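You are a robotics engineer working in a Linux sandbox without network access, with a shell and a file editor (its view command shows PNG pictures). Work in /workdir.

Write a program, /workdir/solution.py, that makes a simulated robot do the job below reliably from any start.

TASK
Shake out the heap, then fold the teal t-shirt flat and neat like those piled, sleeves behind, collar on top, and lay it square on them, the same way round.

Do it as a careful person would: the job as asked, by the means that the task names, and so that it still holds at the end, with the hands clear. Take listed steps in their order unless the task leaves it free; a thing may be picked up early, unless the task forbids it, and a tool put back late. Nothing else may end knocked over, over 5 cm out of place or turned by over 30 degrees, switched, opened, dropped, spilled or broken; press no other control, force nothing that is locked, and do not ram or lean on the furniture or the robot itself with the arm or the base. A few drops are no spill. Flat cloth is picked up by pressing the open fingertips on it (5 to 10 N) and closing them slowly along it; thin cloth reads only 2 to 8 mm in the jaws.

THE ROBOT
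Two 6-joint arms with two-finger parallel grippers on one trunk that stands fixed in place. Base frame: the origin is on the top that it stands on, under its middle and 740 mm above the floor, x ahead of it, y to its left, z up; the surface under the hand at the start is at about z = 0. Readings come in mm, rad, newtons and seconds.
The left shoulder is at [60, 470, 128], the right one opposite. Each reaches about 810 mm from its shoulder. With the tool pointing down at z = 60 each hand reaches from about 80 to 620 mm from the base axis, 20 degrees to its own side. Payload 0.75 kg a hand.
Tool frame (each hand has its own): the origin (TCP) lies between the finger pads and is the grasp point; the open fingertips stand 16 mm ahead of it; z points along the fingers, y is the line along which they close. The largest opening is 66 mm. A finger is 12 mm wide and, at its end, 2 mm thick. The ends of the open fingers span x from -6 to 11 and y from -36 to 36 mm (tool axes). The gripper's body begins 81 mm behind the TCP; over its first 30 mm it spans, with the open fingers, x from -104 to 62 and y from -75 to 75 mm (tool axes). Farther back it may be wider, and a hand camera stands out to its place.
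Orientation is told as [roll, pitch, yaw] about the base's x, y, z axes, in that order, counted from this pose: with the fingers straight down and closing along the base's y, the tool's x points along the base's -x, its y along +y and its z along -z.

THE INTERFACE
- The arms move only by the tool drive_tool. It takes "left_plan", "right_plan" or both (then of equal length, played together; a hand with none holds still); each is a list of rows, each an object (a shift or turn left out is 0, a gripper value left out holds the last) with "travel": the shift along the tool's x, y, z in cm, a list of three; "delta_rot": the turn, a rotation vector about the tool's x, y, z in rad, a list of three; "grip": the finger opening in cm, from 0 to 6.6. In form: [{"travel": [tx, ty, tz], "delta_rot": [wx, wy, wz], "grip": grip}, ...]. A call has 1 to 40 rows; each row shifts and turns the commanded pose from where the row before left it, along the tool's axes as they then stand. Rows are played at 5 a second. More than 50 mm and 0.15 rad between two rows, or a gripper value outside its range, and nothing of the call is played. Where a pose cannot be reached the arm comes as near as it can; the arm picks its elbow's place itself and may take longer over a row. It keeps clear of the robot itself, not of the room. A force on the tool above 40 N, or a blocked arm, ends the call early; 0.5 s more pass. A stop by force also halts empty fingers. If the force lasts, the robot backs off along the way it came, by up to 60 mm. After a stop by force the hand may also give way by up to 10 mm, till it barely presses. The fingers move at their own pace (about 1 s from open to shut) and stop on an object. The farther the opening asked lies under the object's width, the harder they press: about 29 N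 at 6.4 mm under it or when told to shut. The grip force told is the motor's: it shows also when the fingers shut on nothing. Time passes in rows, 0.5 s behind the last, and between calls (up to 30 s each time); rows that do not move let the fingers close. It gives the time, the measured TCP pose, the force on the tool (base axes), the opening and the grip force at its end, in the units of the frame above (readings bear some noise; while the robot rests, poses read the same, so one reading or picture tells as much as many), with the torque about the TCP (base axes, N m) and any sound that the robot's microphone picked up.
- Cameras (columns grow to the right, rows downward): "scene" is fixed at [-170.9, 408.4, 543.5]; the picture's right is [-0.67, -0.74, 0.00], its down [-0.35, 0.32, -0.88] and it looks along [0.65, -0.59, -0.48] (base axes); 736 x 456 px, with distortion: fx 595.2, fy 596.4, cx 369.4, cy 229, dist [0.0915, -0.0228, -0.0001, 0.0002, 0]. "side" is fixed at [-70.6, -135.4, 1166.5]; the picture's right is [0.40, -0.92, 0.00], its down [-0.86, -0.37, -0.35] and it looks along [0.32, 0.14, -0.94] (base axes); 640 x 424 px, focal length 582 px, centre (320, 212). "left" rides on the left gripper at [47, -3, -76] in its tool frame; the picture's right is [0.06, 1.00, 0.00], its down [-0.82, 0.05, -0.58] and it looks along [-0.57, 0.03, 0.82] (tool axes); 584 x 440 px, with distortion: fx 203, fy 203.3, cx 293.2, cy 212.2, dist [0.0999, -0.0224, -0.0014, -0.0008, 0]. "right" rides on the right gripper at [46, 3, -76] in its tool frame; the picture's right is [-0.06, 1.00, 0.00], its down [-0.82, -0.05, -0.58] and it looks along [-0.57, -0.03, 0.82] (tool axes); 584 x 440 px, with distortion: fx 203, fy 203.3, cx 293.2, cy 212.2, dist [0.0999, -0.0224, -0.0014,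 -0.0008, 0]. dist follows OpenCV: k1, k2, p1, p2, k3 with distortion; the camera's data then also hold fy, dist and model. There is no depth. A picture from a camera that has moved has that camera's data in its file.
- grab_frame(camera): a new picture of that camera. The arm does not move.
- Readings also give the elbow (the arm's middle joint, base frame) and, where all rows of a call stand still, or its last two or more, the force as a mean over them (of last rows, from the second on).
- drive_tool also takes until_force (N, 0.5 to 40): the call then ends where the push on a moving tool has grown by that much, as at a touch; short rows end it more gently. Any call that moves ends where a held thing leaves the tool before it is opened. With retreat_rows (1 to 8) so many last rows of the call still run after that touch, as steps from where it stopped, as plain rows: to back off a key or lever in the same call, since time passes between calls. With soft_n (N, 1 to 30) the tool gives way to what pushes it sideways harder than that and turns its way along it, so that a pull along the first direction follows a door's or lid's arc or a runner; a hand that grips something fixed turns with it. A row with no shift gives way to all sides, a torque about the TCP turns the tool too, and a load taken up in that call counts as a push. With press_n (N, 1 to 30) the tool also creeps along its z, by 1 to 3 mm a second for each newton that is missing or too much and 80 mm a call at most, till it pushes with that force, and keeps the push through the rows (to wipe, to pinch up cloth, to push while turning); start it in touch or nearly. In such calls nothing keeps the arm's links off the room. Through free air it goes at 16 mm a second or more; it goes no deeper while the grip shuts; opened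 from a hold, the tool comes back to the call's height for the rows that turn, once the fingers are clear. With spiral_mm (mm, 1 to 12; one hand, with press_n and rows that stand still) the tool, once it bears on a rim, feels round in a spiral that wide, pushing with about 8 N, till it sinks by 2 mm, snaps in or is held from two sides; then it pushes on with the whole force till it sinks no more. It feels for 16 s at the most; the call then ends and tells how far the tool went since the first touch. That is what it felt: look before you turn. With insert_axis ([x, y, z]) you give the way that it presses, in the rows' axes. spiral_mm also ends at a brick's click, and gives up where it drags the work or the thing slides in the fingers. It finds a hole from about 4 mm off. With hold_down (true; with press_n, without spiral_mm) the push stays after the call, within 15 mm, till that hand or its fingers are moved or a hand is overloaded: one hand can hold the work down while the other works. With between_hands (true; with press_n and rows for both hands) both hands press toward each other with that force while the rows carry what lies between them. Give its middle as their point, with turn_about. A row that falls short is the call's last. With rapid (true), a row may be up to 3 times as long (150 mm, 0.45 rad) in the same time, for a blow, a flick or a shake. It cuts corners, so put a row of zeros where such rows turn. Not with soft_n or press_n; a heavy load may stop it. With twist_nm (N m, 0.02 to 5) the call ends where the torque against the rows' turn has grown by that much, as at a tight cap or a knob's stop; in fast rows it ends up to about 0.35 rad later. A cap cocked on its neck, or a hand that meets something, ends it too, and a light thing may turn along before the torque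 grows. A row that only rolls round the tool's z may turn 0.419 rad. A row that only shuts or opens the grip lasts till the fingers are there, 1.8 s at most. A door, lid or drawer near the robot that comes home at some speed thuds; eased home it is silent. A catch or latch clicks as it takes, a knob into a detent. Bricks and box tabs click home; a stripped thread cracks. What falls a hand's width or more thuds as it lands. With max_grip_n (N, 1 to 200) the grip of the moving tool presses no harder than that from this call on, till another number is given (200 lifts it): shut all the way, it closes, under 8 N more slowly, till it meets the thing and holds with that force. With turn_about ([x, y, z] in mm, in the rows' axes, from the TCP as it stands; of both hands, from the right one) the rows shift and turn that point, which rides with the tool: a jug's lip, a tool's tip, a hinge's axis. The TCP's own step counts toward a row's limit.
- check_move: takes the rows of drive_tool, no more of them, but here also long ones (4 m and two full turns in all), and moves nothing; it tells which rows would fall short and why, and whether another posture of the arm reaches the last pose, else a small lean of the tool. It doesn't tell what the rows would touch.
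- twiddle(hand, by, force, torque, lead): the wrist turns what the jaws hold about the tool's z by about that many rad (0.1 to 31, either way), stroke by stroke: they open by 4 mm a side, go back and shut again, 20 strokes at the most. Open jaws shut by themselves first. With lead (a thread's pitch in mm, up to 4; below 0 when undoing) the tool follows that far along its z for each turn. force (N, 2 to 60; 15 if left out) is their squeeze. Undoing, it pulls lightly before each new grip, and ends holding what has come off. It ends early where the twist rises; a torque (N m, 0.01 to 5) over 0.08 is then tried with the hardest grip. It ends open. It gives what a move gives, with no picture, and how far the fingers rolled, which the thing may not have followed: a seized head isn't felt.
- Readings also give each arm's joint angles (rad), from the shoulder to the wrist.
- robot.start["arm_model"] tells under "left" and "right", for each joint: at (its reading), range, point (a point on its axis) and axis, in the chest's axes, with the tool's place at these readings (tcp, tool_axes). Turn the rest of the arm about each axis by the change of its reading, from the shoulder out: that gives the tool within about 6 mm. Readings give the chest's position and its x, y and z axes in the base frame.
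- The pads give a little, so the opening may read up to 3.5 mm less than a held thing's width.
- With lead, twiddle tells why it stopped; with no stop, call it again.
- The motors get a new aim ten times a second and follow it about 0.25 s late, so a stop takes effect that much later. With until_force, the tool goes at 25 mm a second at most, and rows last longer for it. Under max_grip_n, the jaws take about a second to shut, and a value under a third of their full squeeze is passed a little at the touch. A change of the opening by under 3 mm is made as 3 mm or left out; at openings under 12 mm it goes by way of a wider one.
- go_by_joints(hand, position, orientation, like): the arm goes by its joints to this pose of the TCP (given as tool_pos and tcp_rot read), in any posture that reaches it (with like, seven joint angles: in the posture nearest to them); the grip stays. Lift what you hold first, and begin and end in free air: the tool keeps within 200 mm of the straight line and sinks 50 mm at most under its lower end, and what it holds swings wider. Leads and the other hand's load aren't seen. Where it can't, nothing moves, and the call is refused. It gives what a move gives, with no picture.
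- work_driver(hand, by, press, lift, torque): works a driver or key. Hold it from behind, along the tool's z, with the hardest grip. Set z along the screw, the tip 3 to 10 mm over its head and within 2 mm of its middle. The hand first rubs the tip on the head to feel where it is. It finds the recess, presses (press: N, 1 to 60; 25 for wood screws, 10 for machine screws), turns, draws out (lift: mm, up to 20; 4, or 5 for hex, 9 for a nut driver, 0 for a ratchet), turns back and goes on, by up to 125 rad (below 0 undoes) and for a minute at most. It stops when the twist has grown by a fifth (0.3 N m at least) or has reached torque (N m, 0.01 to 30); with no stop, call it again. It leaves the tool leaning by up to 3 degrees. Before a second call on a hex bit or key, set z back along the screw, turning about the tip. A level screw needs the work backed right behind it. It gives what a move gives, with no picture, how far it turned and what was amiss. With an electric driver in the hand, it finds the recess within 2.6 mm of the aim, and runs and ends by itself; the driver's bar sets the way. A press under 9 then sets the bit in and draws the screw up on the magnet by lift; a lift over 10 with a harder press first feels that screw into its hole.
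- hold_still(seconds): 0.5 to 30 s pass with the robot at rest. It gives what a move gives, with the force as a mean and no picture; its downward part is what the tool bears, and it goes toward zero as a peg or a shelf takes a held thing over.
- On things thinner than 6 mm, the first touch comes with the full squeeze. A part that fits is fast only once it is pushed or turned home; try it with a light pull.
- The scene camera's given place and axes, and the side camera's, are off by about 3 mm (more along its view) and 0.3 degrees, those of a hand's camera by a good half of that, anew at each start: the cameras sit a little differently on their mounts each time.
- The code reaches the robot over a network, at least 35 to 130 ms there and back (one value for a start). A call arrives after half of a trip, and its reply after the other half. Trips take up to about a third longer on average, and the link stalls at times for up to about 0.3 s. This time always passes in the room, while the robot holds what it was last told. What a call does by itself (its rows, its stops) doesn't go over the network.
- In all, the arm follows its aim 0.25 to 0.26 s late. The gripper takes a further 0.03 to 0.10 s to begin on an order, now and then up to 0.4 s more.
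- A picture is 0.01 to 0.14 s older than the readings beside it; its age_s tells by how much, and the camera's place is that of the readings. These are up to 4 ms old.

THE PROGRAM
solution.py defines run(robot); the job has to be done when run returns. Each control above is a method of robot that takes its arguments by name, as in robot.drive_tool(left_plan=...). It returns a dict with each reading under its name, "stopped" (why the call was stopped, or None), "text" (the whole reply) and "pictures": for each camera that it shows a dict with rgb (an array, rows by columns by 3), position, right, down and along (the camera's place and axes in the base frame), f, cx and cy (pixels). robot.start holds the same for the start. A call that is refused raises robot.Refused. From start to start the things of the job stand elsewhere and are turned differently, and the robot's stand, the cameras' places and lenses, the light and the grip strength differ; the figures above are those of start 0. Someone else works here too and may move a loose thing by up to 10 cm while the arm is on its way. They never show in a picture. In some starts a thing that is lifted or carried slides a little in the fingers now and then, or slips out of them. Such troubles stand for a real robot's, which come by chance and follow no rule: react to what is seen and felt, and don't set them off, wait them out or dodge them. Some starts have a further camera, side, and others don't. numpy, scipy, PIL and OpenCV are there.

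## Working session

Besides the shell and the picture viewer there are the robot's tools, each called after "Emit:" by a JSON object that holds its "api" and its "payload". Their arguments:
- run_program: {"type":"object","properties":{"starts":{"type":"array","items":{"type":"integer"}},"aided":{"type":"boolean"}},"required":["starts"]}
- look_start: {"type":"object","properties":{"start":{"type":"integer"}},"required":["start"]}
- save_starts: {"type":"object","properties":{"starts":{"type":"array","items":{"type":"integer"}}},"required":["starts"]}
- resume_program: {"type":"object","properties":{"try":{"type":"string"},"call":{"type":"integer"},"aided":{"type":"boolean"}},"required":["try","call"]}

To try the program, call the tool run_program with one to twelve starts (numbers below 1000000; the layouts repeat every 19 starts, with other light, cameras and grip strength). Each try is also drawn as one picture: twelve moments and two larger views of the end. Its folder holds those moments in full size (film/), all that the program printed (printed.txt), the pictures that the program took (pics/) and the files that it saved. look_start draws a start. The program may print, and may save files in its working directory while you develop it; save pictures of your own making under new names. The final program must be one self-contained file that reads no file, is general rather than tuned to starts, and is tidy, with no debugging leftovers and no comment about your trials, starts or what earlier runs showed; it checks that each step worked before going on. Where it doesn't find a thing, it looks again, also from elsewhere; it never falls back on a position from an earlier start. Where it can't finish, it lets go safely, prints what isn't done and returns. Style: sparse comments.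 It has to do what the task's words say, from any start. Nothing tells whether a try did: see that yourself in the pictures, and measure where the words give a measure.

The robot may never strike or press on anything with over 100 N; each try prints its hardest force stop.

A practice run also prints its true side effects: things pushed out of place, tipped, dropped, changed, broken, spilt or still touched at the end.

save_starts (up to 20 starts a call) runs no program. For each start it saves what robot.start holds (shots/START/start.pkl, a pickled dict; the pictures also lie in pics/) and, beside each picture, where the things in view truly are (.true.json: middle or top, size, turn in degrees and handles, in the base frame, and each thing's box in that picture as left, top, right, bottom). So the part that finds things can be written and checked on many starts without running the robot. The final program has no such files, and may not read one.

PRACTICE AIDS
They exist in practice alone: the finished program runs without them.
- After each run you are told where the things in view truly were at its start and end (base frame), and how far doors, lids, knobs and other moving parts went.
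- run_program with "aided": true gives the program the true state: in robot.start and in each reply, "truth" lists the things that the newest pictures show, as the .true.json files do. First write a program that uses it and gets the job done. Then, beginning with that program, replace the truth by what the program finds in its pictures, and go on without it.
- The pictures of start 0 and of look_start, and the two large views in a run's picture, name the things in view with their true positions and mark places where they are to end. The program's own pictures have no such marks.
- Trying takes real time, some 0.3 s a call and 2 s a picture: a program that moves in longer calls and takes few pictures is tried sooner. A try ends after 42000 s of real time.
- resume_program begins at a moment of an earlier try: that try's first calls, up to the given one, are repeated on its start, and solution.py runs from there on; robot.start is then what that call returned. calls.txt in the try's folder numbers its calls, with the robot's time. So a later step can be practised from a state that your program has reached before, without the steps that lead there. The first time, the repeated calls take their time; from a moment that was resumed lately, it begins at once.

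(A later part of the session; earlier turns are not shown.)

View /workdir/v/a.png

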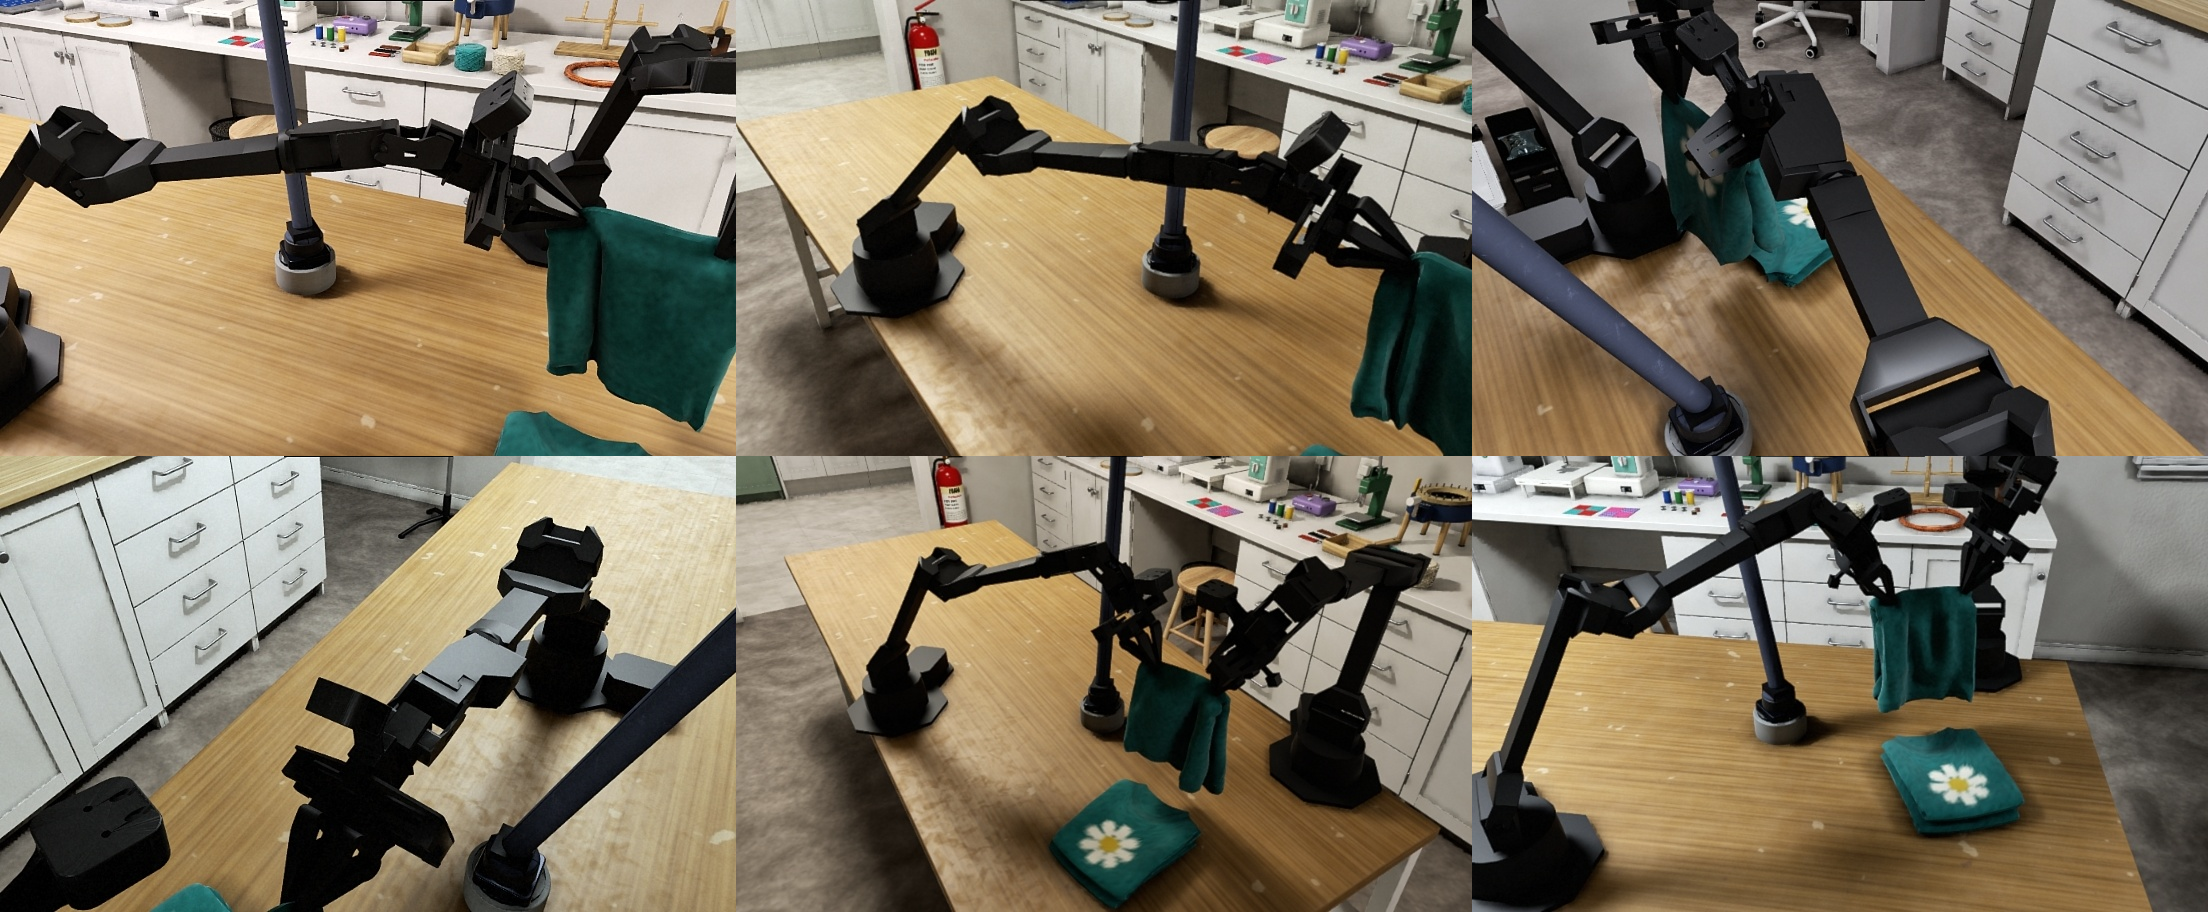

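```bash
cd /workdir; ls; wc -l src/*.py; cat mk.sh; cat src/motion.py
```

```text
br.py
ce.py
cls.py
crop.py
dv.py
ed.py
fake.py
fake2.py
fake3.py
fake4.py
fin.py
fv.py
hm.py
lay.py
lay2.py
lay3.py
lay4.py
lk.py
mast.py
mast2.py
mk.sh
mont.py
old
ort.py
p1.py
p2.py
p3.py
pics
piles.pkl
pk.py
pl.py
pv.py
queue.txt
raw.py
reg.py
reg2.py
reg3.py
runs
seq.py
shots
solution.py
src
st.py
stack.py
start0
t1.py
t2.py
t3.py
t4.py
tables.pkl
util.py
v
wp.py
xv.py
   108 src/dbg.py
    11 src/e10.py
    13 src/e11.py
    15 src/e12.py
    19 src/e13.py
    17 src/e14.py
    20 src/e2.py
    15 src/e20.py
    68 src/e21.py
    22 src/e22.py
    16 src/e3.py
    18 src/e4.py
    39 src/e5.py
     6 src/e6.py
    10 src/e7.py
    11 src/e8.py
    11 src/e9.py
   811 src/job.py
   349 src/motion.py
   176 src/shapes.py
   325 src/vision.py
  2080 total
cd /workdir; cat src/motion.py src/vision.py src/shapes.py src/job.py src/dbg.py ${1:+src/$1.py} > solution.py; python -c "import solution"
import re

import cv2
import numpy as np
from scipy import ndimage
from scipy.optimize import least_squares, minimize
from scipy.spatial.transform import Rotation as Rot

FINGERS_DOWN = np.diag([-1.0, 1.0, -1.0])
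TIP = 16.0
OPEN = 66.0
UPRIGHT = np.zeros(2)
# Balls that cover a hand: x, y, z from the fingertips in tool axes, and radius.
HAND_BALLS = np.array([[0, 0, -10, 10], [0, 0, -55, 27], [0, 0, -118, 38], [0, 47, -96, 25], [0, -47, -96, 25],
                       [-80, 0, -127, 28], [42, 0, -112, 20], [0, 0, -170, 35], [0, 0, -216, 34]], float)
MAST_BALLS = np.array([[0, 0, 15, 54], [0, 0, 70, 35]] + [[15 - 0.27 * z, 0, z, 24] for z in range(110, 700, 30)])
BASE_BALLS = np.array([[0, 0, 25, 125], [0, 0, 63, 99], [-137, 0, 39, 85]])


class Setback(Exception):
    """A step did not work."""


class NoWay(Setback):
    """A move was not begun, as the arms cannot make it safely."""


def norm(v):
    return float(np.linalg.norm(v))


def unit(v):
    return np.asarray(v, float) / max(norm(v), 1e-9)


def heading(angle):
    return np.array([np.cos(angle), np.sin(angle)])


def bearing(v):
    return float(np.arctan2(v[1], v[0]))


def wrap(angle):
    return (angle + np.pi) % (2 * np.pi) - np.pi


def perp(v):
    return np.array([-v[1], v[0]])


def at(xy, z):
    return np.array([xy[0], xy[1], z], float)


def turn(vector):
    return cv2.Rodrigues(np.asarray(vector, float))[0]


def turn_between(a, b):
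    return Rot.from_matrix(a.T @ b).as_rotvec()


def tool_axes(yaw, lean):
    """Fingers down, turned by yaw, then swung toward the level vector lean by its length."""
    return turn([lean[1], -lean[0], 0.0]) @ turn([0.0, 0.0, yaw]) @ FINGERS_DOWN


def gap(a, b):
    return float((np.linalg.norm(a[:, None, :3] - b[:, :3], axis=-1) - a[:, None, 3] - b[:, 3]).min())


class Arm:
    """One arm's geometry, calibration and aim. Places are those of the fingertips."""

    def __init__(self, name, start):
        self.name = name
        model = start["arm_model"][name]
        points = np.array(model["point"])
        self.shoulder = points[1] + start["chest position"]
        self.side = np.sign(self.shoulder[1])
        self.upper = norm(points[3] - points[1])
        self.fore = norm(points[5] - points[3])
        self.hand = norm(model["tcp"] - points[5]) + TIP
        self.fixed = np.r_[MAST_BALLS, BASE_BALLS + [*self.shoulder[:2], 0, 0]]
        self.home = at(self.shoulder + [230, -60 * self.side, 0], 300)
        self.errors = np.zeros(9)
        self.mount = np.zeros(6)
        self.note(start)
        self.command = self.reading
        self.adopt(*self.reading)
        self.grip = self.opening if self.opening > 15 else 0.0

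    def note(self, reply):
        axes = Rot.from_euler("xyz", reply[self.name + "_tcp_rot"]).as_matrix() @ FINGERS_DOWN
        self.reading = (reply[self.name + "_tool_pos"] + TIP * axes[:, 2], axes)
        self.opening = reply[self.name + "_opening"]
        self.force = np.array(reply[self.name + "_wrist_force"])

    def adopt(self, tip, axes):
        self.tip = tip
        self.lean = unit(axes[:2, 2]) * np.arccos(np.clip(-axes[2, 2], -1, 1))
        rest = tool_axes(0.0, self.lean).T @ axes
        middle = self.azimuth(tip)
        self.yaw = middle + wrap(np.arctan2(rest[0, 1], rest[0, 0]) - middle)

    def holds(self):
        return self.grip == 0 and 0.7 < self.opening < 30

    def azimuth(self, place):
        return bearing(np.asarray(place)[:2] - self.shoulder[:2])

    def distance(self, place):
        return norm(np.asarray(place)[:2] - self.shoulder[:2])

    def elbow_and_wrist(self, tip, axes):
        d = tip - self.hand * axes[:, 2] - self.shoulder
        span = norm(d)
        bend = np.arccos(np.clip((self.upper**2 + span**2 - self.fore**2) / (2 * self.upper * span), -1, 1))
        rise = np.arctan2(norm(d[:2]), d[2]) - bend
        return self.shoulder + at(unit(d[:2]) * np.sin(rise), np.cos(rise)) * self.upper, self.shoulder + d

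    def balls(self, tip, axes):
        elbow, wrist = self.elbow_and_wrist(tip, axes)
        forearm = np.c_[np.linspace(wrist, elbow, 7)[1:], np.full(6, 30.0)]
        return np.r_[np.c_[tip + HAND_BALLS[:, :3] @ axes.T, HAND_BALLS[:, 3]], forearm]

    def joints(self, tip, axes):
        elbow, wrist = self.elbow_and_wrist(tip, axes)
        across, along = at(perp(heading(self.azimuth(wrist))), 0.0), unit(wrist - elbow)
        return [(np.array([0.0, 0.0, 1.0]), self.shoulder), (across, self.shoulder), (across, elbow),
                (along, wrist), (unit(np.cross(along, axes[:, 2])), wrist), (axes[:, 2], wrist)]

    def correction(self, joints, errors):
        """The rigid motion from where the hand is read to where it truly is."""
        rotation, shift = np.eye(3), errors[6:9].copy()
        for (axis, point), error in zip(joints, errors):
            step = turn(axis * error)
            shift += rotation @ (point - step @ point)
            rotation = rotation @ step
        return rotation, shift

    def true_tip(self):
        rotation, shift = self.correction(self.joints(*self.reading), self.errors)
        return rotation @ self.reading[0] + shift

    def strain(self, tip, axes):
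        """Above zero where the pose is out of comfortable reach."""
        elbow, wrist = self.elbow_and_wrist(tip, axes)
        span = norm(wrist - self.shoulder)
        bend = np.arccos(np.clip(unit(wrist - elbow) @ axes[:, 2], -1, 1))
        return max((span - (self.upper + self.fore - 18)) / 100, bend - 2.05)

    def reach(self, height):
        """How far from the shoulder the fingertips get at that height, with the hand stretched out."""
        return np.sqrt((self.upper + self.fore + self.hand - 30)**2 - (height - self.shoulder[2])**2)

    def axes_for(self, tip, yaw, lean):
        """The tool's axes, rolled back where the wrist would meet its stop."""
        axes = self.leaning_axes(tip, yaw, lean)
        offset = yaw - self.azimuth(tip)
        if abs(offset) < 1.8:
            return axes
        elbow, wrist = self.elbow_and_wrist(tip, axes)
        hinge = np.cross(unit(wrist - elbow), axes[:, 2])
        roll = offset + wrap(np.arctan2(-hinge @ axes[:, 0], hinge @ axes[:, 1]) - offset)
        return axes @ turn([0, 0, (roll - np.clip(roll, -2.88, 2.88)) * np.clip(4 * norm(hinge) - 1, 0, 1)])

    def leaning_axes(self, tip, yaw, lean):
        """The tool's axes, leaning further from the shoulder where tip is otherwise out of reach."""
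        if self.strain(tip, tool_axes(yaw, lean)) <= 0:
            return tool_axes(yaw, lean)
        out = heading(self.azimuth(tip))
        straight = out * np.arctan2(self.distance(tip), self.shoulder[2] - tip[2])

        def leaning(share):
            return tool_axes(yaw, lean + share * (straight - lean))

        high = next((share for share in np.arange(1, 17) / 16 if self.strain(tip, leaning(share)) <= 0), 1.0)
        low = high - 1 / 16
        for _ in range(6):
            mid = (low + high) / 2
            low, high = (mid, high) if self.strain(tip, leaning(mid)) > 0 else (low, mid)
        return leaning(high)

    def pose(self):
        return self.tip, self.axes_for(self.tip, self.yaw, self.lean)

    def command_for(self, tip, axes):
        rotation, shift = self.correction(self.joints(tip, axes), self.errors)
        return rotation.T @ (tip - shift), rotation.T @ axes

    def mast_gap(self, tip, axes, opening):
        """How far the fingertips stay from the zone round the mast's foot that the robot keeps them out of."""
        tip, axes = self.command_for(tip, axes)
        return min(norm((tip + axes @ (x, y * opening / 2, 0))[:2]) for x in (-6, 6) for y in (-1, 1)) - 68

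    def route(self, tip, **end):
        """Steps to tip that swerve round the mast and the arm's own base."""
        count = max(1, int(norm(tip - self.tip) / 90))
        steps = []
        for t in np.arange(1, count + 1) / count:
            place = self.tip + t * (tip - self.tip)
            for centre in (np.zeros(2), self.shoulder[:2]):
                first, last = (min(200.0, norm(p[:2] - centre)) for p in (self.tip, tip))
                radius = min(200.0, first + 300 * t, last + 300 * (1 - t))
                place[:2] = centre + unit(place[:2] - centre) * max(radius, norm(place[:2] - centre))
            steps.append({"tip": place, **{k: getattr(self, k) + t * (v - getattr(self, k)) for k, v in end.items()}})
        return steps

    def leg(self, step, count):
        """Rows from the present aim to that of step, the poses on the way, and the state after them."""
        tip, yaw = np.asarray(step.get("tip", self.tip), float), step.get("yaw", self.yaw)
        lean, grip = np.asarray(step.get("lean", self.lean), float), step.get("grip", self.grip)
        last_tip, last_axes = self.command
        first_tip, first_axes = self.command_for(*self.pose())
        lag, twist = last_tip - first_tip, turn_between(first_axes, last_axes)
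        rows, poses = [], []
        for t in np.arange(1, count + 1) / count:
            place = self.tip + t * (tip - self.tip)
            poses.append((place, self.axes_for(place, self.yaw + t * (yaw - self.yaw), self.lean + t * (lean - self.lean))))
            place, axes = self.command_for(*poses[-1])
            place, axes = place + (1 - t) * lag, axes @ turn((1 - t) * twist)
            travel = place - last_tip - TIP * (axes[:, 2] - last_axes[:, 2])
            rows.append({"travel": (last_axes.T @ travel / 10).tolist(),
                         "delta_rot": turn_between(last_axes, axes).tolist(),
                         "grip": float(np.clip(grip, 0, OPEN)) / 10})
            last_tip, last_axes = place, axes
        return rows, poses, (tip, yaw, lean, grip, (last_tip, last_axes))

    def state(self):
        return self.tip, self.yaw, self.lean, self.grip, self.command

    def restore(self, state):
        self.tip, self.yaw, self.lean, self.grip, self.command = state


class Mover:
    def __init__(self, robot):
        self.robot = robot
        self.arms = (Arm("left", robot.start), Arm("right", robot.start))
        self.reply = robot.start

    def clearance(self, poses):
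        """The least gap between the arms at these poses, and from them to the rest of the robot."""
        balls = [arm.balls(*pose) for arm, pose in poses.items()]
        gaps = [gap(b, arm.fixed) for b, arm in zip(balls, poses)]
        return min(gaps + [gap(*balls)] if len(balls) == 2 else gaps)

    def rows_for(self, paths, speed, rapid):
        most_travel, most_turn = (148.0, 0.44) if rapid else (49.5, 0.148)
        plans, aims = {arm: [] for arm in paths}, []
        standing = {arm: arm.pose() for arm in self.arms}
        least = min(0.0, self.clearance(standing) - 3)
        for k in range(max(map(len, paths.values()))):
            steps = {arm: path[k] if k < len(path) else {} for arm, path in paths.items()}
            count = 1
            for arm, step in steps.items():
                way = norm(step.get("tip", arm.tip) - arm.tip)
                count = max(count, step.get("rows", 1), int(np.ceil(5 * way / step.get("speed", speed))))
            while True:
                legs = {arm: arm.leg(step, count) for arm, step in steps.items()}
                excess = max(max(norm(row["delta_rot"]) / most_turn, 10 * norm(row["travel"]) / most_travel)
                             for leg in legs.values() for row in leg[0])
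                if excess <= 1:
                    break
                if count > 120:
                    raise NoWay("no smooth way for the arm")
                count = max(count + 1, int(count * min(excess, 3)))
            for i in range(count):
                if self.clearance({**standing, **{arm: leg[1][i] for arm, leg in legs.items()}}) < least:
                    raise NoWay("an arm would touch the robot")
            for arm, (rows, _, state) in legs.items():
                plans[arm] += rows
                arm.restore(state)
            aims += [(k, {arm: dict(zip(("tip", "yaw", "lean", "grip"), arm.state())) for arm in paths})] * count
        return plans, aims

    def allows(self, paths):
        """Whether the arms would keep clear on these paths, were they at their first steps."""
        before = [arm.state() for arm in self.arms]
        for arm, path in paths.items():
            arm.tip, arm.yaw, arm.lean = (path[0][key] for key in ("tip", "yaw", "lean"))
            arm.command = arm.command_for(*arm.pose())
        try:
            return bool(self.rows_for(paths, 240.0, False))
        except NoWay:
            return False
        finally:
            for arm, state in zip(self.arms, before):
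                arm.restore(state)

    def go(self, paths, speed=240.0, **options):
        """Play paths together. A path is a list of steps: dicts of tip, yaw, lean, grip, rows and speed."""
        before = [arm.state() for arm in self.arms]
        try:
            plans, aims = self.rows_for(paths, speed, options.get("rapid"))
        except NoWay:
            for arm, state in zip(self.arms, before):
                arm.restore(state)
            raise
        size = int(np.ceil(len(aims) / np.ceil(len(aims) / 40)))
        for first in range(0, len(aims), size):
            self.reply = self.robot.drive_tool(
                **{arm.name + "_plan": rows[first:first + size] for arm, rows in plans.items()}, **options)
            for arm in self.arms:
                arm.note(self.reply)
            short = re.search("out of reach.*", self.reply["text"])
            why = self.reply["stopped"] or short and short[0]
            if not why:
                continue
            row = re.search(r"row (\d+)", why)
            k, aim = aims[min(first + (int(row[1]) - 1 if row else 0), len(aims) - 1)]
            for arm in paths:
                arm.command, arm.grip = arm.reading, aim[arm]["grip"]
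                arm.adopt(arm.true_tip(), arm.reading[1])
            rest = {arm: [aim[arm]] + path[k + 1:] for arm, path in paths.items()}
            # Cloth that only settles in the jaws stops a move too.
            if "left the tool" in why and all(arm.holds() for arm in paths if arm.grip == 0):
                return self.go(rest, speed, **options)
            if not self.reply["stopped"]:
                if any(len(path) > 1 for path in rest.values()):
                    return self.go({arm: [{**path[0], **(path[1:] or [{}])[0]}] + path[2:] for arm, path in rest.items()},
                                   speed, **options)
                if all(norm(arm.tip - aim[arm]["tip"]) < 25 for arm in paths):
                    return
            raise Setback(why.split(";")[0])

    def travel(self, goals):
        """Take the hands to their goals: straight, or else turning them beside their own shoulders first."""
        def paths(goals):
            return {arm: arm.route(**goal) + [{}] for arm, goal in goals.items()}

        try:
            self.go(paths(goals))
        except NoWay:
            for arm in goals:
                self.go(paths({arm: dict(tip=arm.home)}))
            self.go({arm: [dict(goal, tip=arm.home)] for arm, goal in goals.items()})
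            for arm, goal in goals.items():
                self.go(paths({arm: goal}))

    def settle(self, arms, sag=(-25, 14)):
        """In free air, take what the hands are off their aims as a fault of the commands."""
        for arm in arms:
            error = arm.true_tip() - arm.tip
            error[2] -= np.clip(error[2], *sag)
            turned = norm(turn_between(arm.command[1], arm.reading[1])) > 0.15
            arm.command = (arm.command[0] + error, arm.reading[1] if turned else arm.command[1])
```

```bash
cd /workdir; cat src/vision.py
```

```text
CELL = 2.0
MAP_X, MAP_Y = np.meshgrid(np.arange(800, -440, -CELL), np.arange(760, -760, -CELL), indexing="ij")
MAP_XY = np.stack([MAP_X, MAP_Y], -1)
WOOD = np.array([170.0, 131.0, 75.0])


def cells(points):
    """Map column and row of places on the table."""
    points = np.asarray(points, float)
    return np.stack([MAP_Y[0, 0] - points[..., 1], MAP_X[0, 0] - points[..., 0]], -1) / CELL


def places(pixels):
    pixels = np.asarray(pixels, float)
    return np.stack([MAP_X[0, 0] - CELL * pixels[..., 1], MAP_Y[0, 0] - CELL * pixels[..., 0]], -1)


def sample(field, points):
    u, v = np.moveaxis(cells(points), -1, 0)
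    return ndimage.map_coordinates(field, [np.ravel(v), np.ravel(u)], output=float, order=1,
                                   mode="nearest").reshape(np.shape(u))


def morph(mask, operation, radius):
    size = 2 * int(round(radius / CELL)) + 1
    disc = cv2.getStructuringElement(cv2.MORPH_ELLIPSE, (size, size))
    return cv2.morphologyEx(mask.astype(np.uint8), operation, disc) > 0


def area(mask):
    return float(mask.sum()) * CELL**2


def patches(mask, least):
    """The connected parts of mask that have at least that area, largest first."""
    labels, _ = ndimage.label(mask)
    sizes = np.bincount(labels.ravel())[1:] * CELL**2
    return [labels == k + 1 for k in np.argsort(-sizes) if sizes[k] >= least]


def hull(points):
    mask = np.zeros(MAP_X.shape, np.uint8)
    cv2.fillConvexPoly(mask, cv2.convexHull(np.round(cells(points)).astype(np.int32)), 1)
    return mask > 0


def depth_inside(mask):
    """The distance to mask's edge, below zero outside."""
    inside, outside = (cv2.distanceTransform(m.astype(np.uint8), cv2.DIST_L2, 0) for m in (mask, ~mask))
    return np.where(mask, inside - 0.5, 0.5 - outside) * CELL


def near(centre, radius):
    return np.hypot(MAP_X - centre[0], MAP_Y - centre[1]) < radius


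def is_teal(rgb):
    r, g, b = np.moveaxis(rgb.astype(np.float32), -1, 0)
    return (g - r > 0.09 * (g + r) + 4) & (b > 0.4 * g) & (b < 1.4 * g)


def warmth(rgb):
    r, g, b = np.moveaxis(rgb.astype(np.float32), -1, 0)
    return (r - b) * (r >= g)


def wood_colour(rgb):
    """The median colour of the warmest part of a picture, or None if it shows little wood."""
    pixels = rgb[::3, ::3].reshape(-1, 3).astype(float)
    pixels = pixels[(warmth(pixels) > 35) & (pixels.max(1) < 250)]
    if len(pixels) < 1500:
        return None
    share = warmth(pixels) / pixels[:, 0]
    return np.median(pixels[share >= np.median(share)], axis=0)


class View:
    """A picture with its camera's pose."""

    def __init__(self, picture, gains=1.0):
        self.rgb = np.clip(picture["rgb"] * gains, 0, 255).astype(np.uint8)
        self.position = np.array(picture["position"], float)
        self.axes = np.array([picture["right"], picture["down"], picture["along"]], float).T
        self.focal = np.array([picture["f"], picture.get("fy", picture["f"])], float)
        self.centre = np.array([picture["cx"], picture["cy"]], float)
        self.dist = picture.get("dist", [0.0] * 5)
        warm = warmth(self.rgb)
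        self.wood_warmth = float(np.percentile(np.r_[warm[warm > 35], 100], 80))

    def moved(self, rotation, shift, mount=np.zeros(6)):
        view = object.__new__(View)
        view.__dict__.update(self.__dict__)
        view.position = rotation @ (self.position + self.axes @ mount[3:]) + shift
        view.axes = rotation @ self.axes @ turn(mount[:3])
        return view

    def remounted(self, mount):
        return self.moved(np.eye(3), 0.0, mount)

    def project(self, points):
        d = (np.asarray(points, float) - self.position) @ self.axes
        depth = np.maximum(d[..., 2], 1e-3)
        x, y = d[..., 0] / depth, d[..., 1] / depth
        k1, k2, p1, p2, k3 = self.dist
        behind = x * x + y * y > 3.0
        r2 = np.minimum(x * x + y * y, 3.0)
        gain = 1 + r2 * (k1 + r2 * (k2 + r2 * k3))
        pixels = np.stack([x * gain + 2 * p1 * x * y + p2 * (r2 + 2 * x * x),
                           y * gain + 2 * p2 * x * y + p1 * (r2 + 2 * y * y)], -1) * self.focal + self.centre
        pixels[behind] = -99.0
        return pixels

    def plan(self, height=0.0, most_slant=1.6):
        """The picture laid on the map, true for things at that height. Black where unseen."""
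        within = near(self.position, most_slant * (self.position[2] - height))
        pixels = np.full(MAP_XY.shape, -99, np.float32)
        pixels[within] = self.project(np.pad(MAP_XY[within], ((0, 0), (0, 1)), constant_values=height))
        inside = ((pixels > 1) & (pixels < np.array(self.rgb.shape[1::-1]) - 2)).all(-1)
        return cv2.remap(self.rgb, pixels, None, cv2.INTER_LINEAR) * inside[..., None]

    def cast(self, points, height):
        """Where points appear on the plan for that height."""
        rays = np.asarray(points, float) - self.position
        return self.position[:2] + rays[..., :2] * (height - self.position[2]) / rays[..., 2:]

    def is_wood(self, plan, share=0.45):
        return warmth(plan) > share * self.wood_warmth


def grain(view, most_slant=1.6):
    """The fine pattern of the table top on the map, and where it is seen."""
    plan = view.plan(0.0, most_slant)
    wood = morph(view.is_wood(plan), cv2.MORPH_CLOSE, 10)
    weight = (morph(wood, cv2.MORPH_ERODE, 5) & ~morph(is_teal(plan), cv2.MORPH_DILATE, 12)).astype(np.float32)
    light = np.log(cv2.cvtColor(plan, cv2.COLOR_RGB2GRAY).astype(np.float32) + 5) * weight
    fine, coarse = (cv2.GaussianBlur(light, (0, 0), s) / (cv2.GaussianBlur(weight, (0, 0), s) + 1e-3) for s in (0.8, 5))
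    return (fine - coarse) * weight, weight


def grain_matches(reference, view, search, half=22):
    """Pixels of view and the places on the table that they show."""
    pattern, seen = grain(view)
    usable = np.minimum(*(cv2.blur(m, (2 * half + 1,) * 2) for m in (seen, reference[1]))) > 0.75
    edge = half + search
    here, there = [], []
    for v, u in np.argwhere(usable[edge:-edge:14, edge:-edge:14]) * 14 + edge:
        score = cv2.matchTemplate(reference[0][v - edge:v + edge + 1, u - edge:u + edge + 1],
                                  pattern[v - half:v + half + 1, u - half:u + half + 1], cv2.TM_CCOEFF_NORMED)
        j, i = np.unravel_index(score.argmax(), score.shape)
        if score[j, i] < 0.45 or min(i, j) == 0 or max(i, j) == 2 * search:
            continue
        s = score[j - 1:j + 2, i - 1:i + 2].astype(float)
        mixed = (s[0, 2] + s[2, 0] - s[0, 0] - s[2, 2]) / 4
        sharpness = np.array([[2 * s[1, 1] - s[1, 0] - s[1, 2], mixed], [mixed, 2 * s[1, 1] - s[0, 1] - s[2, 1]]])
        if np.linalg.eigvalsh(sharpness)[0] > 0.002:
            fraction = np.linalg.solve(sharpness, [(s[1, 2] - s[1, 0]) / 2, (s[2, 1] - s[0, 1]) / 2])
            here.append([u, v])
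            there.append([u + i - search, v + j - search] + np.clip(fraction, -1, 1))
    if len(here) < 12:
        return None
    here, there = (np.pad(places(p), ((0, 0), (0, 1))) for p in (here, there))
    return view.project(here), there


def register(reference, view, searches=(22, 8, 4), spread=(0.08, 20.0)):
    """The change of view's pose that lays its table pattern on the reference, with the matches."""
    mount, scale = np.zeros(6), np.repeat(spread, 3)
    for search in searches:
        found = grain_matches(reference, view.remounted(mount), search)
        if found is None:
            return None
        pixels, points = found
        for tolerance in (8, 3, 1.5) if search > 4 else (1,):
            mount = least_squares(lambda x: np.r_[(view.remounted(x).project(points) - pixels).ravel(), x / scale],
                                  mount, loss="cauchy", f_scale=tolerance, x_scale=scale).x
    good = np.linalg.norm(view.remounted(mount).project(points) - pixels, axis=1) < 2.0
    if good.sum() < 12 or good.mean() < 0.6:
        return None
    return mount, pixels[good], points[good]


def hand_view(arm, view, joints, errors, mount):
    return view.moved(*arm.correction(joints, errors), mount)


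def fit_arm(arm, samples):
    """Joint offsets and camera mount from pictures matched to the table."""
    spread = np.array([0.015, 0.008, 0.008, 0.05, 0.05, 0.05, 6, 6, 3, 0.004, 0.004, 0.004, 1.5, 1.5, 1.5])

    def misfit(x):
        parts = [(hand_view(arm, view, joints, x[:9], x[9:]).project(points) - pixels).ravel() / np.sqrt(len(pixels) / 6)
                 for view, joints, pixels, points in samples]
        return np.concatenate(parts + [x / spread])

    x = least_squares(misfit, np.r_[arm.errors, arm.mount], x_scale=spread, loss="soft_l1").x
    arm.errors, arm.mount = x[:9], x[9:]


class Sight:
    """What several views together show at one height: cloth is what one sees teal and none sees as table."""

    def __init__(self, views, height, pile=None, most_slant=1.3):
        self.views = views
        teal, self.wood, self.white = (np.zeros(MAP_X.shape, bool) for _ in range(3))
        self.seen = near((0, 0), 60)
        for view in views:
            plan = view.plan(height, most_slant)
            clear = ~morph(hull(view.cast(pile.corners(), height)), cv2.MORPH_DILATE, 5) if pile else True
            green = is_teal(plan)
            print_ = prints(plan, green)
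            teal |= (green | print_) & clear
            self.white |= print_ & clear
            for patch in patches(morph(view.is_wood(plan) & ~print_, cv2.MORPH_OPEN, 2), 1500):
                self.wood |= patch
            self.seen |= green | print_ | view.is_wood(plan, 0.2)
        self.seen |= self.wood
        self.teal = morph(ndimage.binary_fill_holes(teal & ~self.wood), cv2.MORPH_OPEN, 4)
        self.cloth = (patches(self.teal, 5000) or [np.zeros_like(teal)])[0]
        self.points = MAP_XY[self.cloth]
        self.depth = depth_inside(self.cloth)

    def inward(self, place, distance):
        """The point that lies so much deeper in the cloth than place."""
        ring = np.array([heading(angle) for angle in np.arange(8) * np.pi / 4])
        return place + distance * unit(sample(self.depth, place + 12 * ring) @ ring)


def prints(plan, teal):
    """Where a plan shows the flower print: white petals on the cloth and what they enclose."""
    bright = plan.min(-1) > 2.2 * np.median(np.r_[plan[teal].min(-1), 30]) + 15
    found = np.zeros_like(teal)
    labels, _ = ndimage.label(ndimage.binary_fill_holes(morph(teal, cv2.MORPH_CLOSE, 2)) & ~teal)
    for k, box in enumerate(ndimage.find_objects(labels)):
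        hole = labels[box] == k + 1
        if 200 < area(hole) < 12000 and bright[box][hole].mean() > 0.45:
            found[box] |= hole
    return found


class Eyes:
    """The cameras. Hand pictures are tied to one another by the grain of the table."""

    POSES = [(300, 260, 230, -0.9, -0.1, 0.2), (250, 170, 190, -2.0, 0.1, 0.2), (330, 160, 210, -2.3, -0.1, -0.25),
             (150, 190, 190, -1.2, -0.25, 0.1), (200, 160, 200, 0.0, -0.3, -0.3), (300, 230, 340, -0.6, 0.25, -0.1),
             (140, 300, 280, -1.9, -0.2, -0.3), (360, 400, 300, 0.0, 0.2, 0.0)]

    def __init__(self, mover):
        self.mover = mover
        self.overhead = ["side"] if "side" in mover.reply["pictures"] else []
        self.atlas = None
        self.casts = {}

    def grab(self, camera):
        """A new view, with the camera's colour cast taken out by the colour of the table."""
        picture = self.mover.robot.grab_frame(camera=camera)["pictures"][camera]
        colours = self.casts.setdefault(camera, [])
        colour = wood_colour(picture["rgb"])
        if colour is not None:
            colours.append(colour)
        return View(picture, WOOD / np.median(colours or [WOOD], axis=0))

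    def extend(self, view):
        pattern, seen = grain(view, 1.2)
        self.atlas = np.where(self.atlas[1] > 0, self.atlas[0], pattern), np.maximum(self.atlas[1], seen)

    def calibrate(self):
        """Measure how far each hand truly lies from its readings. Returns the views taken."""
        arms = self.mover.arms
        self.mover.go({arm: arm.route(at(arm.shoulder + [210, 30 * arm.side, 0], 300), yaw=0.3 * arm.side,
                                      lean=UPRIGHT, grip=OPEN) for arm in arms})
        fixed = [self.grab(camera) for camera in self.overhead + ["scene"]]
        self.atlas = grain(fixed[0], 2.5)
        shots = {arm: [] for arm in arms}
        for x, y, z, yaw, *lean in self.POSES:
            self.mover.go({arm: [dict(tip=np.array([x, y * arm.side, z]), yaw=yaw * arm.side,
                                      lean=np.multiply(lean, [1, arm.side])), {}] for arm in arms})
            for arm in arms:
                shots[arm].append((self.grab(arm.name), arm.joints(*arm.reading)))
        for _ in range(2):
            views = []
            for arm in arms:
                samples = []
                for view, joints in shots[arm]:
                    guess = hand_view(arm, view, joints, arm.errors, arm.mount)
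                    found = register(self.atlas, guess)
                    if found:
                        samples.append((view, joints, *found[1:]))
                        views.append(guess.remounted(found[0]))
                fit_arm(arm, samples)
            for view in views:
                self.extend(view)
        return fixed + (views or [hand_view(arm, *shot, arm.errors, arm.mount) for arm in arms for shot in shots[arm]])

    def from_hand(self, arm):
        view = hand_view(arm, self.grab(arm.name), arm.joints(*arm.reading), arm.errors, arm.mount)
        found = register(self.atlas, view, (8, 4), (0.01, 3.0))
        if found:
            view = view.remounted(found[0])
            self.extend(view)
        return view

    def glance(self, arms):
        return [self.from_hand(arm) for arm in arms] + [self.grab(camera) for camera in self.overhead]

    def perch(self, arm, centre, height, back, swing):
        """Steps to a pose from which the hand's camera looks down on centre."""
        angle = arm.azimuth(centre) + swing * arm.side
        radius = np.clip(arm.distance(centre) - back, 190, 430)
        place = arm.shoulder[:2] + radius * heading(angle)
        place = unit(place) * max(norm(place), 210)
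        tilt = np.arctan2(norm(centre - place) + 47, height + 92) - 0.15
        yaw = arm.azimuth(place) + wrap(bearing(centre - place) - arm.azimuth(place))
        rise = [dict(tip=at(arm.tip, 130))] if arm.tip[2] < 125 else []
        return rise, dict(tip=at(place, height), yaw=yaw, lean=unit(centre - place) * min(tilt, 0.6), grip=OPEN)

    def look(self, centre, arms=None, height=360.0, back=200.0, swing=0.0):
        arms = arms or self.mover.arms
        poses = {arm: self.perch(arm, np.asarray(centre, float), height, back, swing) for arm in arms}
        if any(rise for rise, _ in poses.values()):
            self.mover.go({arm: rise for arm, (rise, _) in poses.items() if rise})
        self.mover.travel({arm: pose for arm, (_, pose) in poses.items()})
        self.mover.settle(arms)
        return self.glance(arms)
```

```bash
cd /workdir; cat src/shapes.py
```

```text
# Half of the spread shirt's outline: distance from the hem, distance from the middle line.
HALF_SHIRT = np.array([(0, 0), (2, 157), (253, 159), (254, 196), (330, 237), (388, 158), (416, 100), (434, 51), (423, 0)])
SHIRT_LENGTH = 434.0
SIDE_ROWS = np.r_[30:236:6, 290:330:4]
CHEST_ROWS = np.r_[270:380:4]
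HEM_ROWS = np.r_[30:120:4]


def trace(corners, step=12.0):
    return np.concatenate([np.linspace(a, b, int(norm(b - a) / step) + 1, endpoint=False)
                           for a, b in zip(corners[:-1], corners[1:])])


SHIRT_OUTLINE = trace(np.r_[HALF_SHIRT, HALF_SHIRT[-2::-1] * [1, -1]].astype(float))
BODY_OUTLINE = SHIRT_OUTLINE[(SHIRT_OUTLINE[:, 0] < 240) | (SHIRT_OUTLINE[:, 0] > 395)]


def grid(along, across, count=(8, 12)):
    return np.stack(np.meshgrid(np.linspace(*along, count[0]), np.linspace(*across, count[1])), -1).reshape(-1, 2)


class Frame:
    """Axes on the table. For the shirt they start at the hem's middle and point to the collar and to the left."""

    def __init__(self, origin, angle):
        self.origin, self.angle = np.asarray(origin, float), float(angle)
        self.along = heading(angle)
        self.across = perp(self.along)

    def place(self, coords):
        return self.origin + np.asarray(coords, float) @ np.array([self.along, self.across])

    def coords(self, points):
        return (points - self.origin) @ np.array([self.along, self.across]).T


def fit_outline(depth, outline, guesses):
    """The frame that lays outline best on the edge of a shape, and its cost."""
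    fits = [least_squares(lambda x: sample(depth, Frame(x[:2], x[2]).place(outline)), [*guess.origin, guess.angle],
                          loss="cauchy", f_scale=5, x_scale=(1, 1, 0.005), max_nfev=40)
            for guess in guesses]
    best = min(fits, key=lambda fit: fit.cost)
    return Frame(best.x[:2], wrap(best.x[2])), best.cost / len(outline)


def extreme(points, direction, band=4.0):
    """The middle of a shape's farthest tip in that direction."""
    reach = points @ unit(direction)
    tip = points[reach.argmax()]
    return points[(reach > reach.max() - band) & (np.linalg.norm(points - tip, axis=1) < 25)].mean(0)


def borders(coords, low, high):
    """The median right and left border of a shape between two distances along its frame."""
    rows = [coords[(coords[:, 0] >= s) & (coords[:, 0] < s + 6), 1] for s in np.arange(low, high, 6)]
    ends = [(row.min(), row.max()) for row in rows if len(row)]
    if not ends:
        raise Setback("the cloth is not where it should be")
    return np.median(ends, axis=0)


def edges(sight, frame, side, rows):
    """At these distances along frame, how far to that side the cloth gives way to bare table; nan where it is hidden."""
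    across = np.arange(24.0, 290.0, CELL)
    lines = frame.place(np.stack(np.meshgrid(rows, side * across, indexing="ij"), -1))
    teal, wood = (sample(mask.astype(np.float32), lines) > 0.5 for mask in (sight.teal, sight.wood))
    index, bare = np.arange(len(across)), wood.argmax(1)
    last = (teal * index * (index < bare[:, None])).max(1)
    return np.where((last > 0) & (bare - last < 7), across[last] + CELL / 2, np.nan)


def median_seen(values, otherwise):
    seen = values[np.isfinite(values)]
    return np.median(seen) if len(seen) > 2 else otherwise


def follow(sight, frame, side, before):
    """The frame, moved with the cloth's edge on that side, which lay so far out at SIDE_ROWS."""
    slide = side * (edges(sight, frame, side, SIDE_ROWS) - before)
    seen = abs(slide) < 45
    middle, swing = least_squares(lambda x: np.r_[x[0] + x[1] * (SIDE_ROWS[seen] / 180 - 1) - slide[seen], 0.3 * x],
                                  (0, 0), loss="soft_l1", f_scale=3).x
    return Frame(frame.place((0, middle - swing)), frame.angle + swing / 180)


def fit_hem(sight):
    """The frame in which the cloth ends most like the shirt's hem, and the misfit in mm."""
    outline = trace(np.array([(110, 154), (0, 154), (0, -154), (110, -154)], float))
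    inside, outside = grid((25, 130), (-125, 125)), grid((15, 60), (-190, 190), (4, 2))
    found = []
    for angle in np.arange(0, 2 * np.pi, np.pi / 12):
        coords = Frame((0, 0), angle).coords(sight.points)
        low = np.percentile(coords[:, 0], 1.5)
        end = coords[coords[:, 0] < low + 90, 1]
        guess = Frame(Frame((0, 0), angle).place((low, (end.min() + end.max()) / 2)), angle)
        frame, _ = fit_outline(sight.depth, outline, [guess])
        misfit = (np.minimum(abs(sample(sight.depth, frame.place(outline))), 30).mean()
                  + 40 * (sample(sight.depth, frame.place(inside)) < 0).mean()
                  + 10 * (sample(sight.depth, frame.place(outside)) > 0).mean())
        found.append((frame, misfit))
    return min(found, key=lambda hem: hem[1])


class Pile(Frame):
    """The pile: its axes start at its middle and point from the collars to the fold."""

    def __init__(self, origin, angle, length=222.0, width=180.0, height=42.0):
        super().__init__(origin, angle)
        self.length, self.width, self.height = length, width, height
        self.flower = self.place((45, 0))

    def crease(self):
        """How far from the middle line a side is creased; the folds widen a little as they settle."""
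        return self.width / 2 - 6

    def corners(self):
        return np.array([at(self.place((s * self.length / 2, v * self.width / 2)), z)
                         for s in (1, -1) for v in (1, -1) for z in (0, self.height)])

    def gap(self, balls):
        offsets = np.c_[abs(self.coords(balls[:, :2])), balls[:, 2]] - (self.length / 2, self.width / 2, self.height + 6)
        return float((np.linalg.norm(np.maximum(offsets, 0), axis=1) - balls[:, 3]).min())

    def footprint(self):
        return hull(self.corners()[:, :2])


def flowers(view, height):
    """The middles of the whole flower prints that view shows, taken to lie at that height."""
    plan = view.plan(height, 2.5)
    return [MAP_XY[patch].mean(0) for patch in patches(prints(plan, is_teal(plan)), 2200)]


def locate_flower(views, guess, radius=70.0):
    """The point nearest to the lines of sight to the flower at about guess, or None if no view shows it."""
    matrix, target, seen = np.diag([0, 0, 2e-3]), np.array([0, 0, 2e-3 * guess[2]]), False
    for view in views:
        for place in flowers(view, guess[2]):
            if norm(place - guess[:2]) < radius:
                ray = unit(at(place, guess[2]) - view.position)
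                across = np.eye(3) - np.outer(ray, ray)
                matrix, target, seen = matrix + across, target + across @ view.position, True
    return np.linalg.solve(matrix, target) if seen else None


def fit_pile(views, flower):
    """The pile under that flower, and how ill its outline fits."""
    sight = Sight(views, 0.7 * flower[2])
    depth = depth_inside(sight.teal & near(flower, 200))
    outline = trace(np.array([(-105, 90), (111, 90), (111, -90), (-105, -90), (-105, 90)], float))
    guesses = [Frame(flower[:2] - 45 * heading(angle), angle) for angle in np.arange(0, 2 * np.pi, np.pi / 12)]
    guesses.sort(key=lambda guess: np.minimum(abs(sample(depth, guess.place(outline))), 20).mean())
    frame, cost = fit_outline(depth, outline, guesses[:1])
    coords = frame.coords(MAP_XY[depth > 0])
    coords = coords[(abs(coords) < (135, 110)).all(1)]
    right, left = borders(coords, -80, 80)
    front, back = borders(coords[:, ::-1], -66, 66)
    front = min(front, *(borders(coords[:, ::-1], v - 9, v + 9)[0] for v in (-52, 52)))
    pile = Pile(frame.place(((front + back) / 2, (left + right) / 2)), frame.angle, back - front, left - right, flower[2])
    pile.flower = flower[:2]
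    return pile, cost


def table_top(views):
    """The table on the map: the hull of what most views show as wood around the robot."""
    votes = np.zeros(MAP_X.shape)
    for view in views:
        plan = view.plan(0.0, 1.5)
        votes += 1.5 * view.is_wood(plan, 0.62) - (~view.is_wood(plan) & ~is_teal(plan) & (plan.max(-1) > 60))
    wood = morph(morph(votes > 0, cv2.MORPH_CLOSE, 6), cv2.MORPH_OPEN, 16)
    parts = [part for part in patches(wood, 10000) if area(part & near((80, 0), 300)) > 5000]
    if not parts:
        raise Setback("the table is not seen")
    return hull(MAP_XY[np.any(parts, axis=0)])
```

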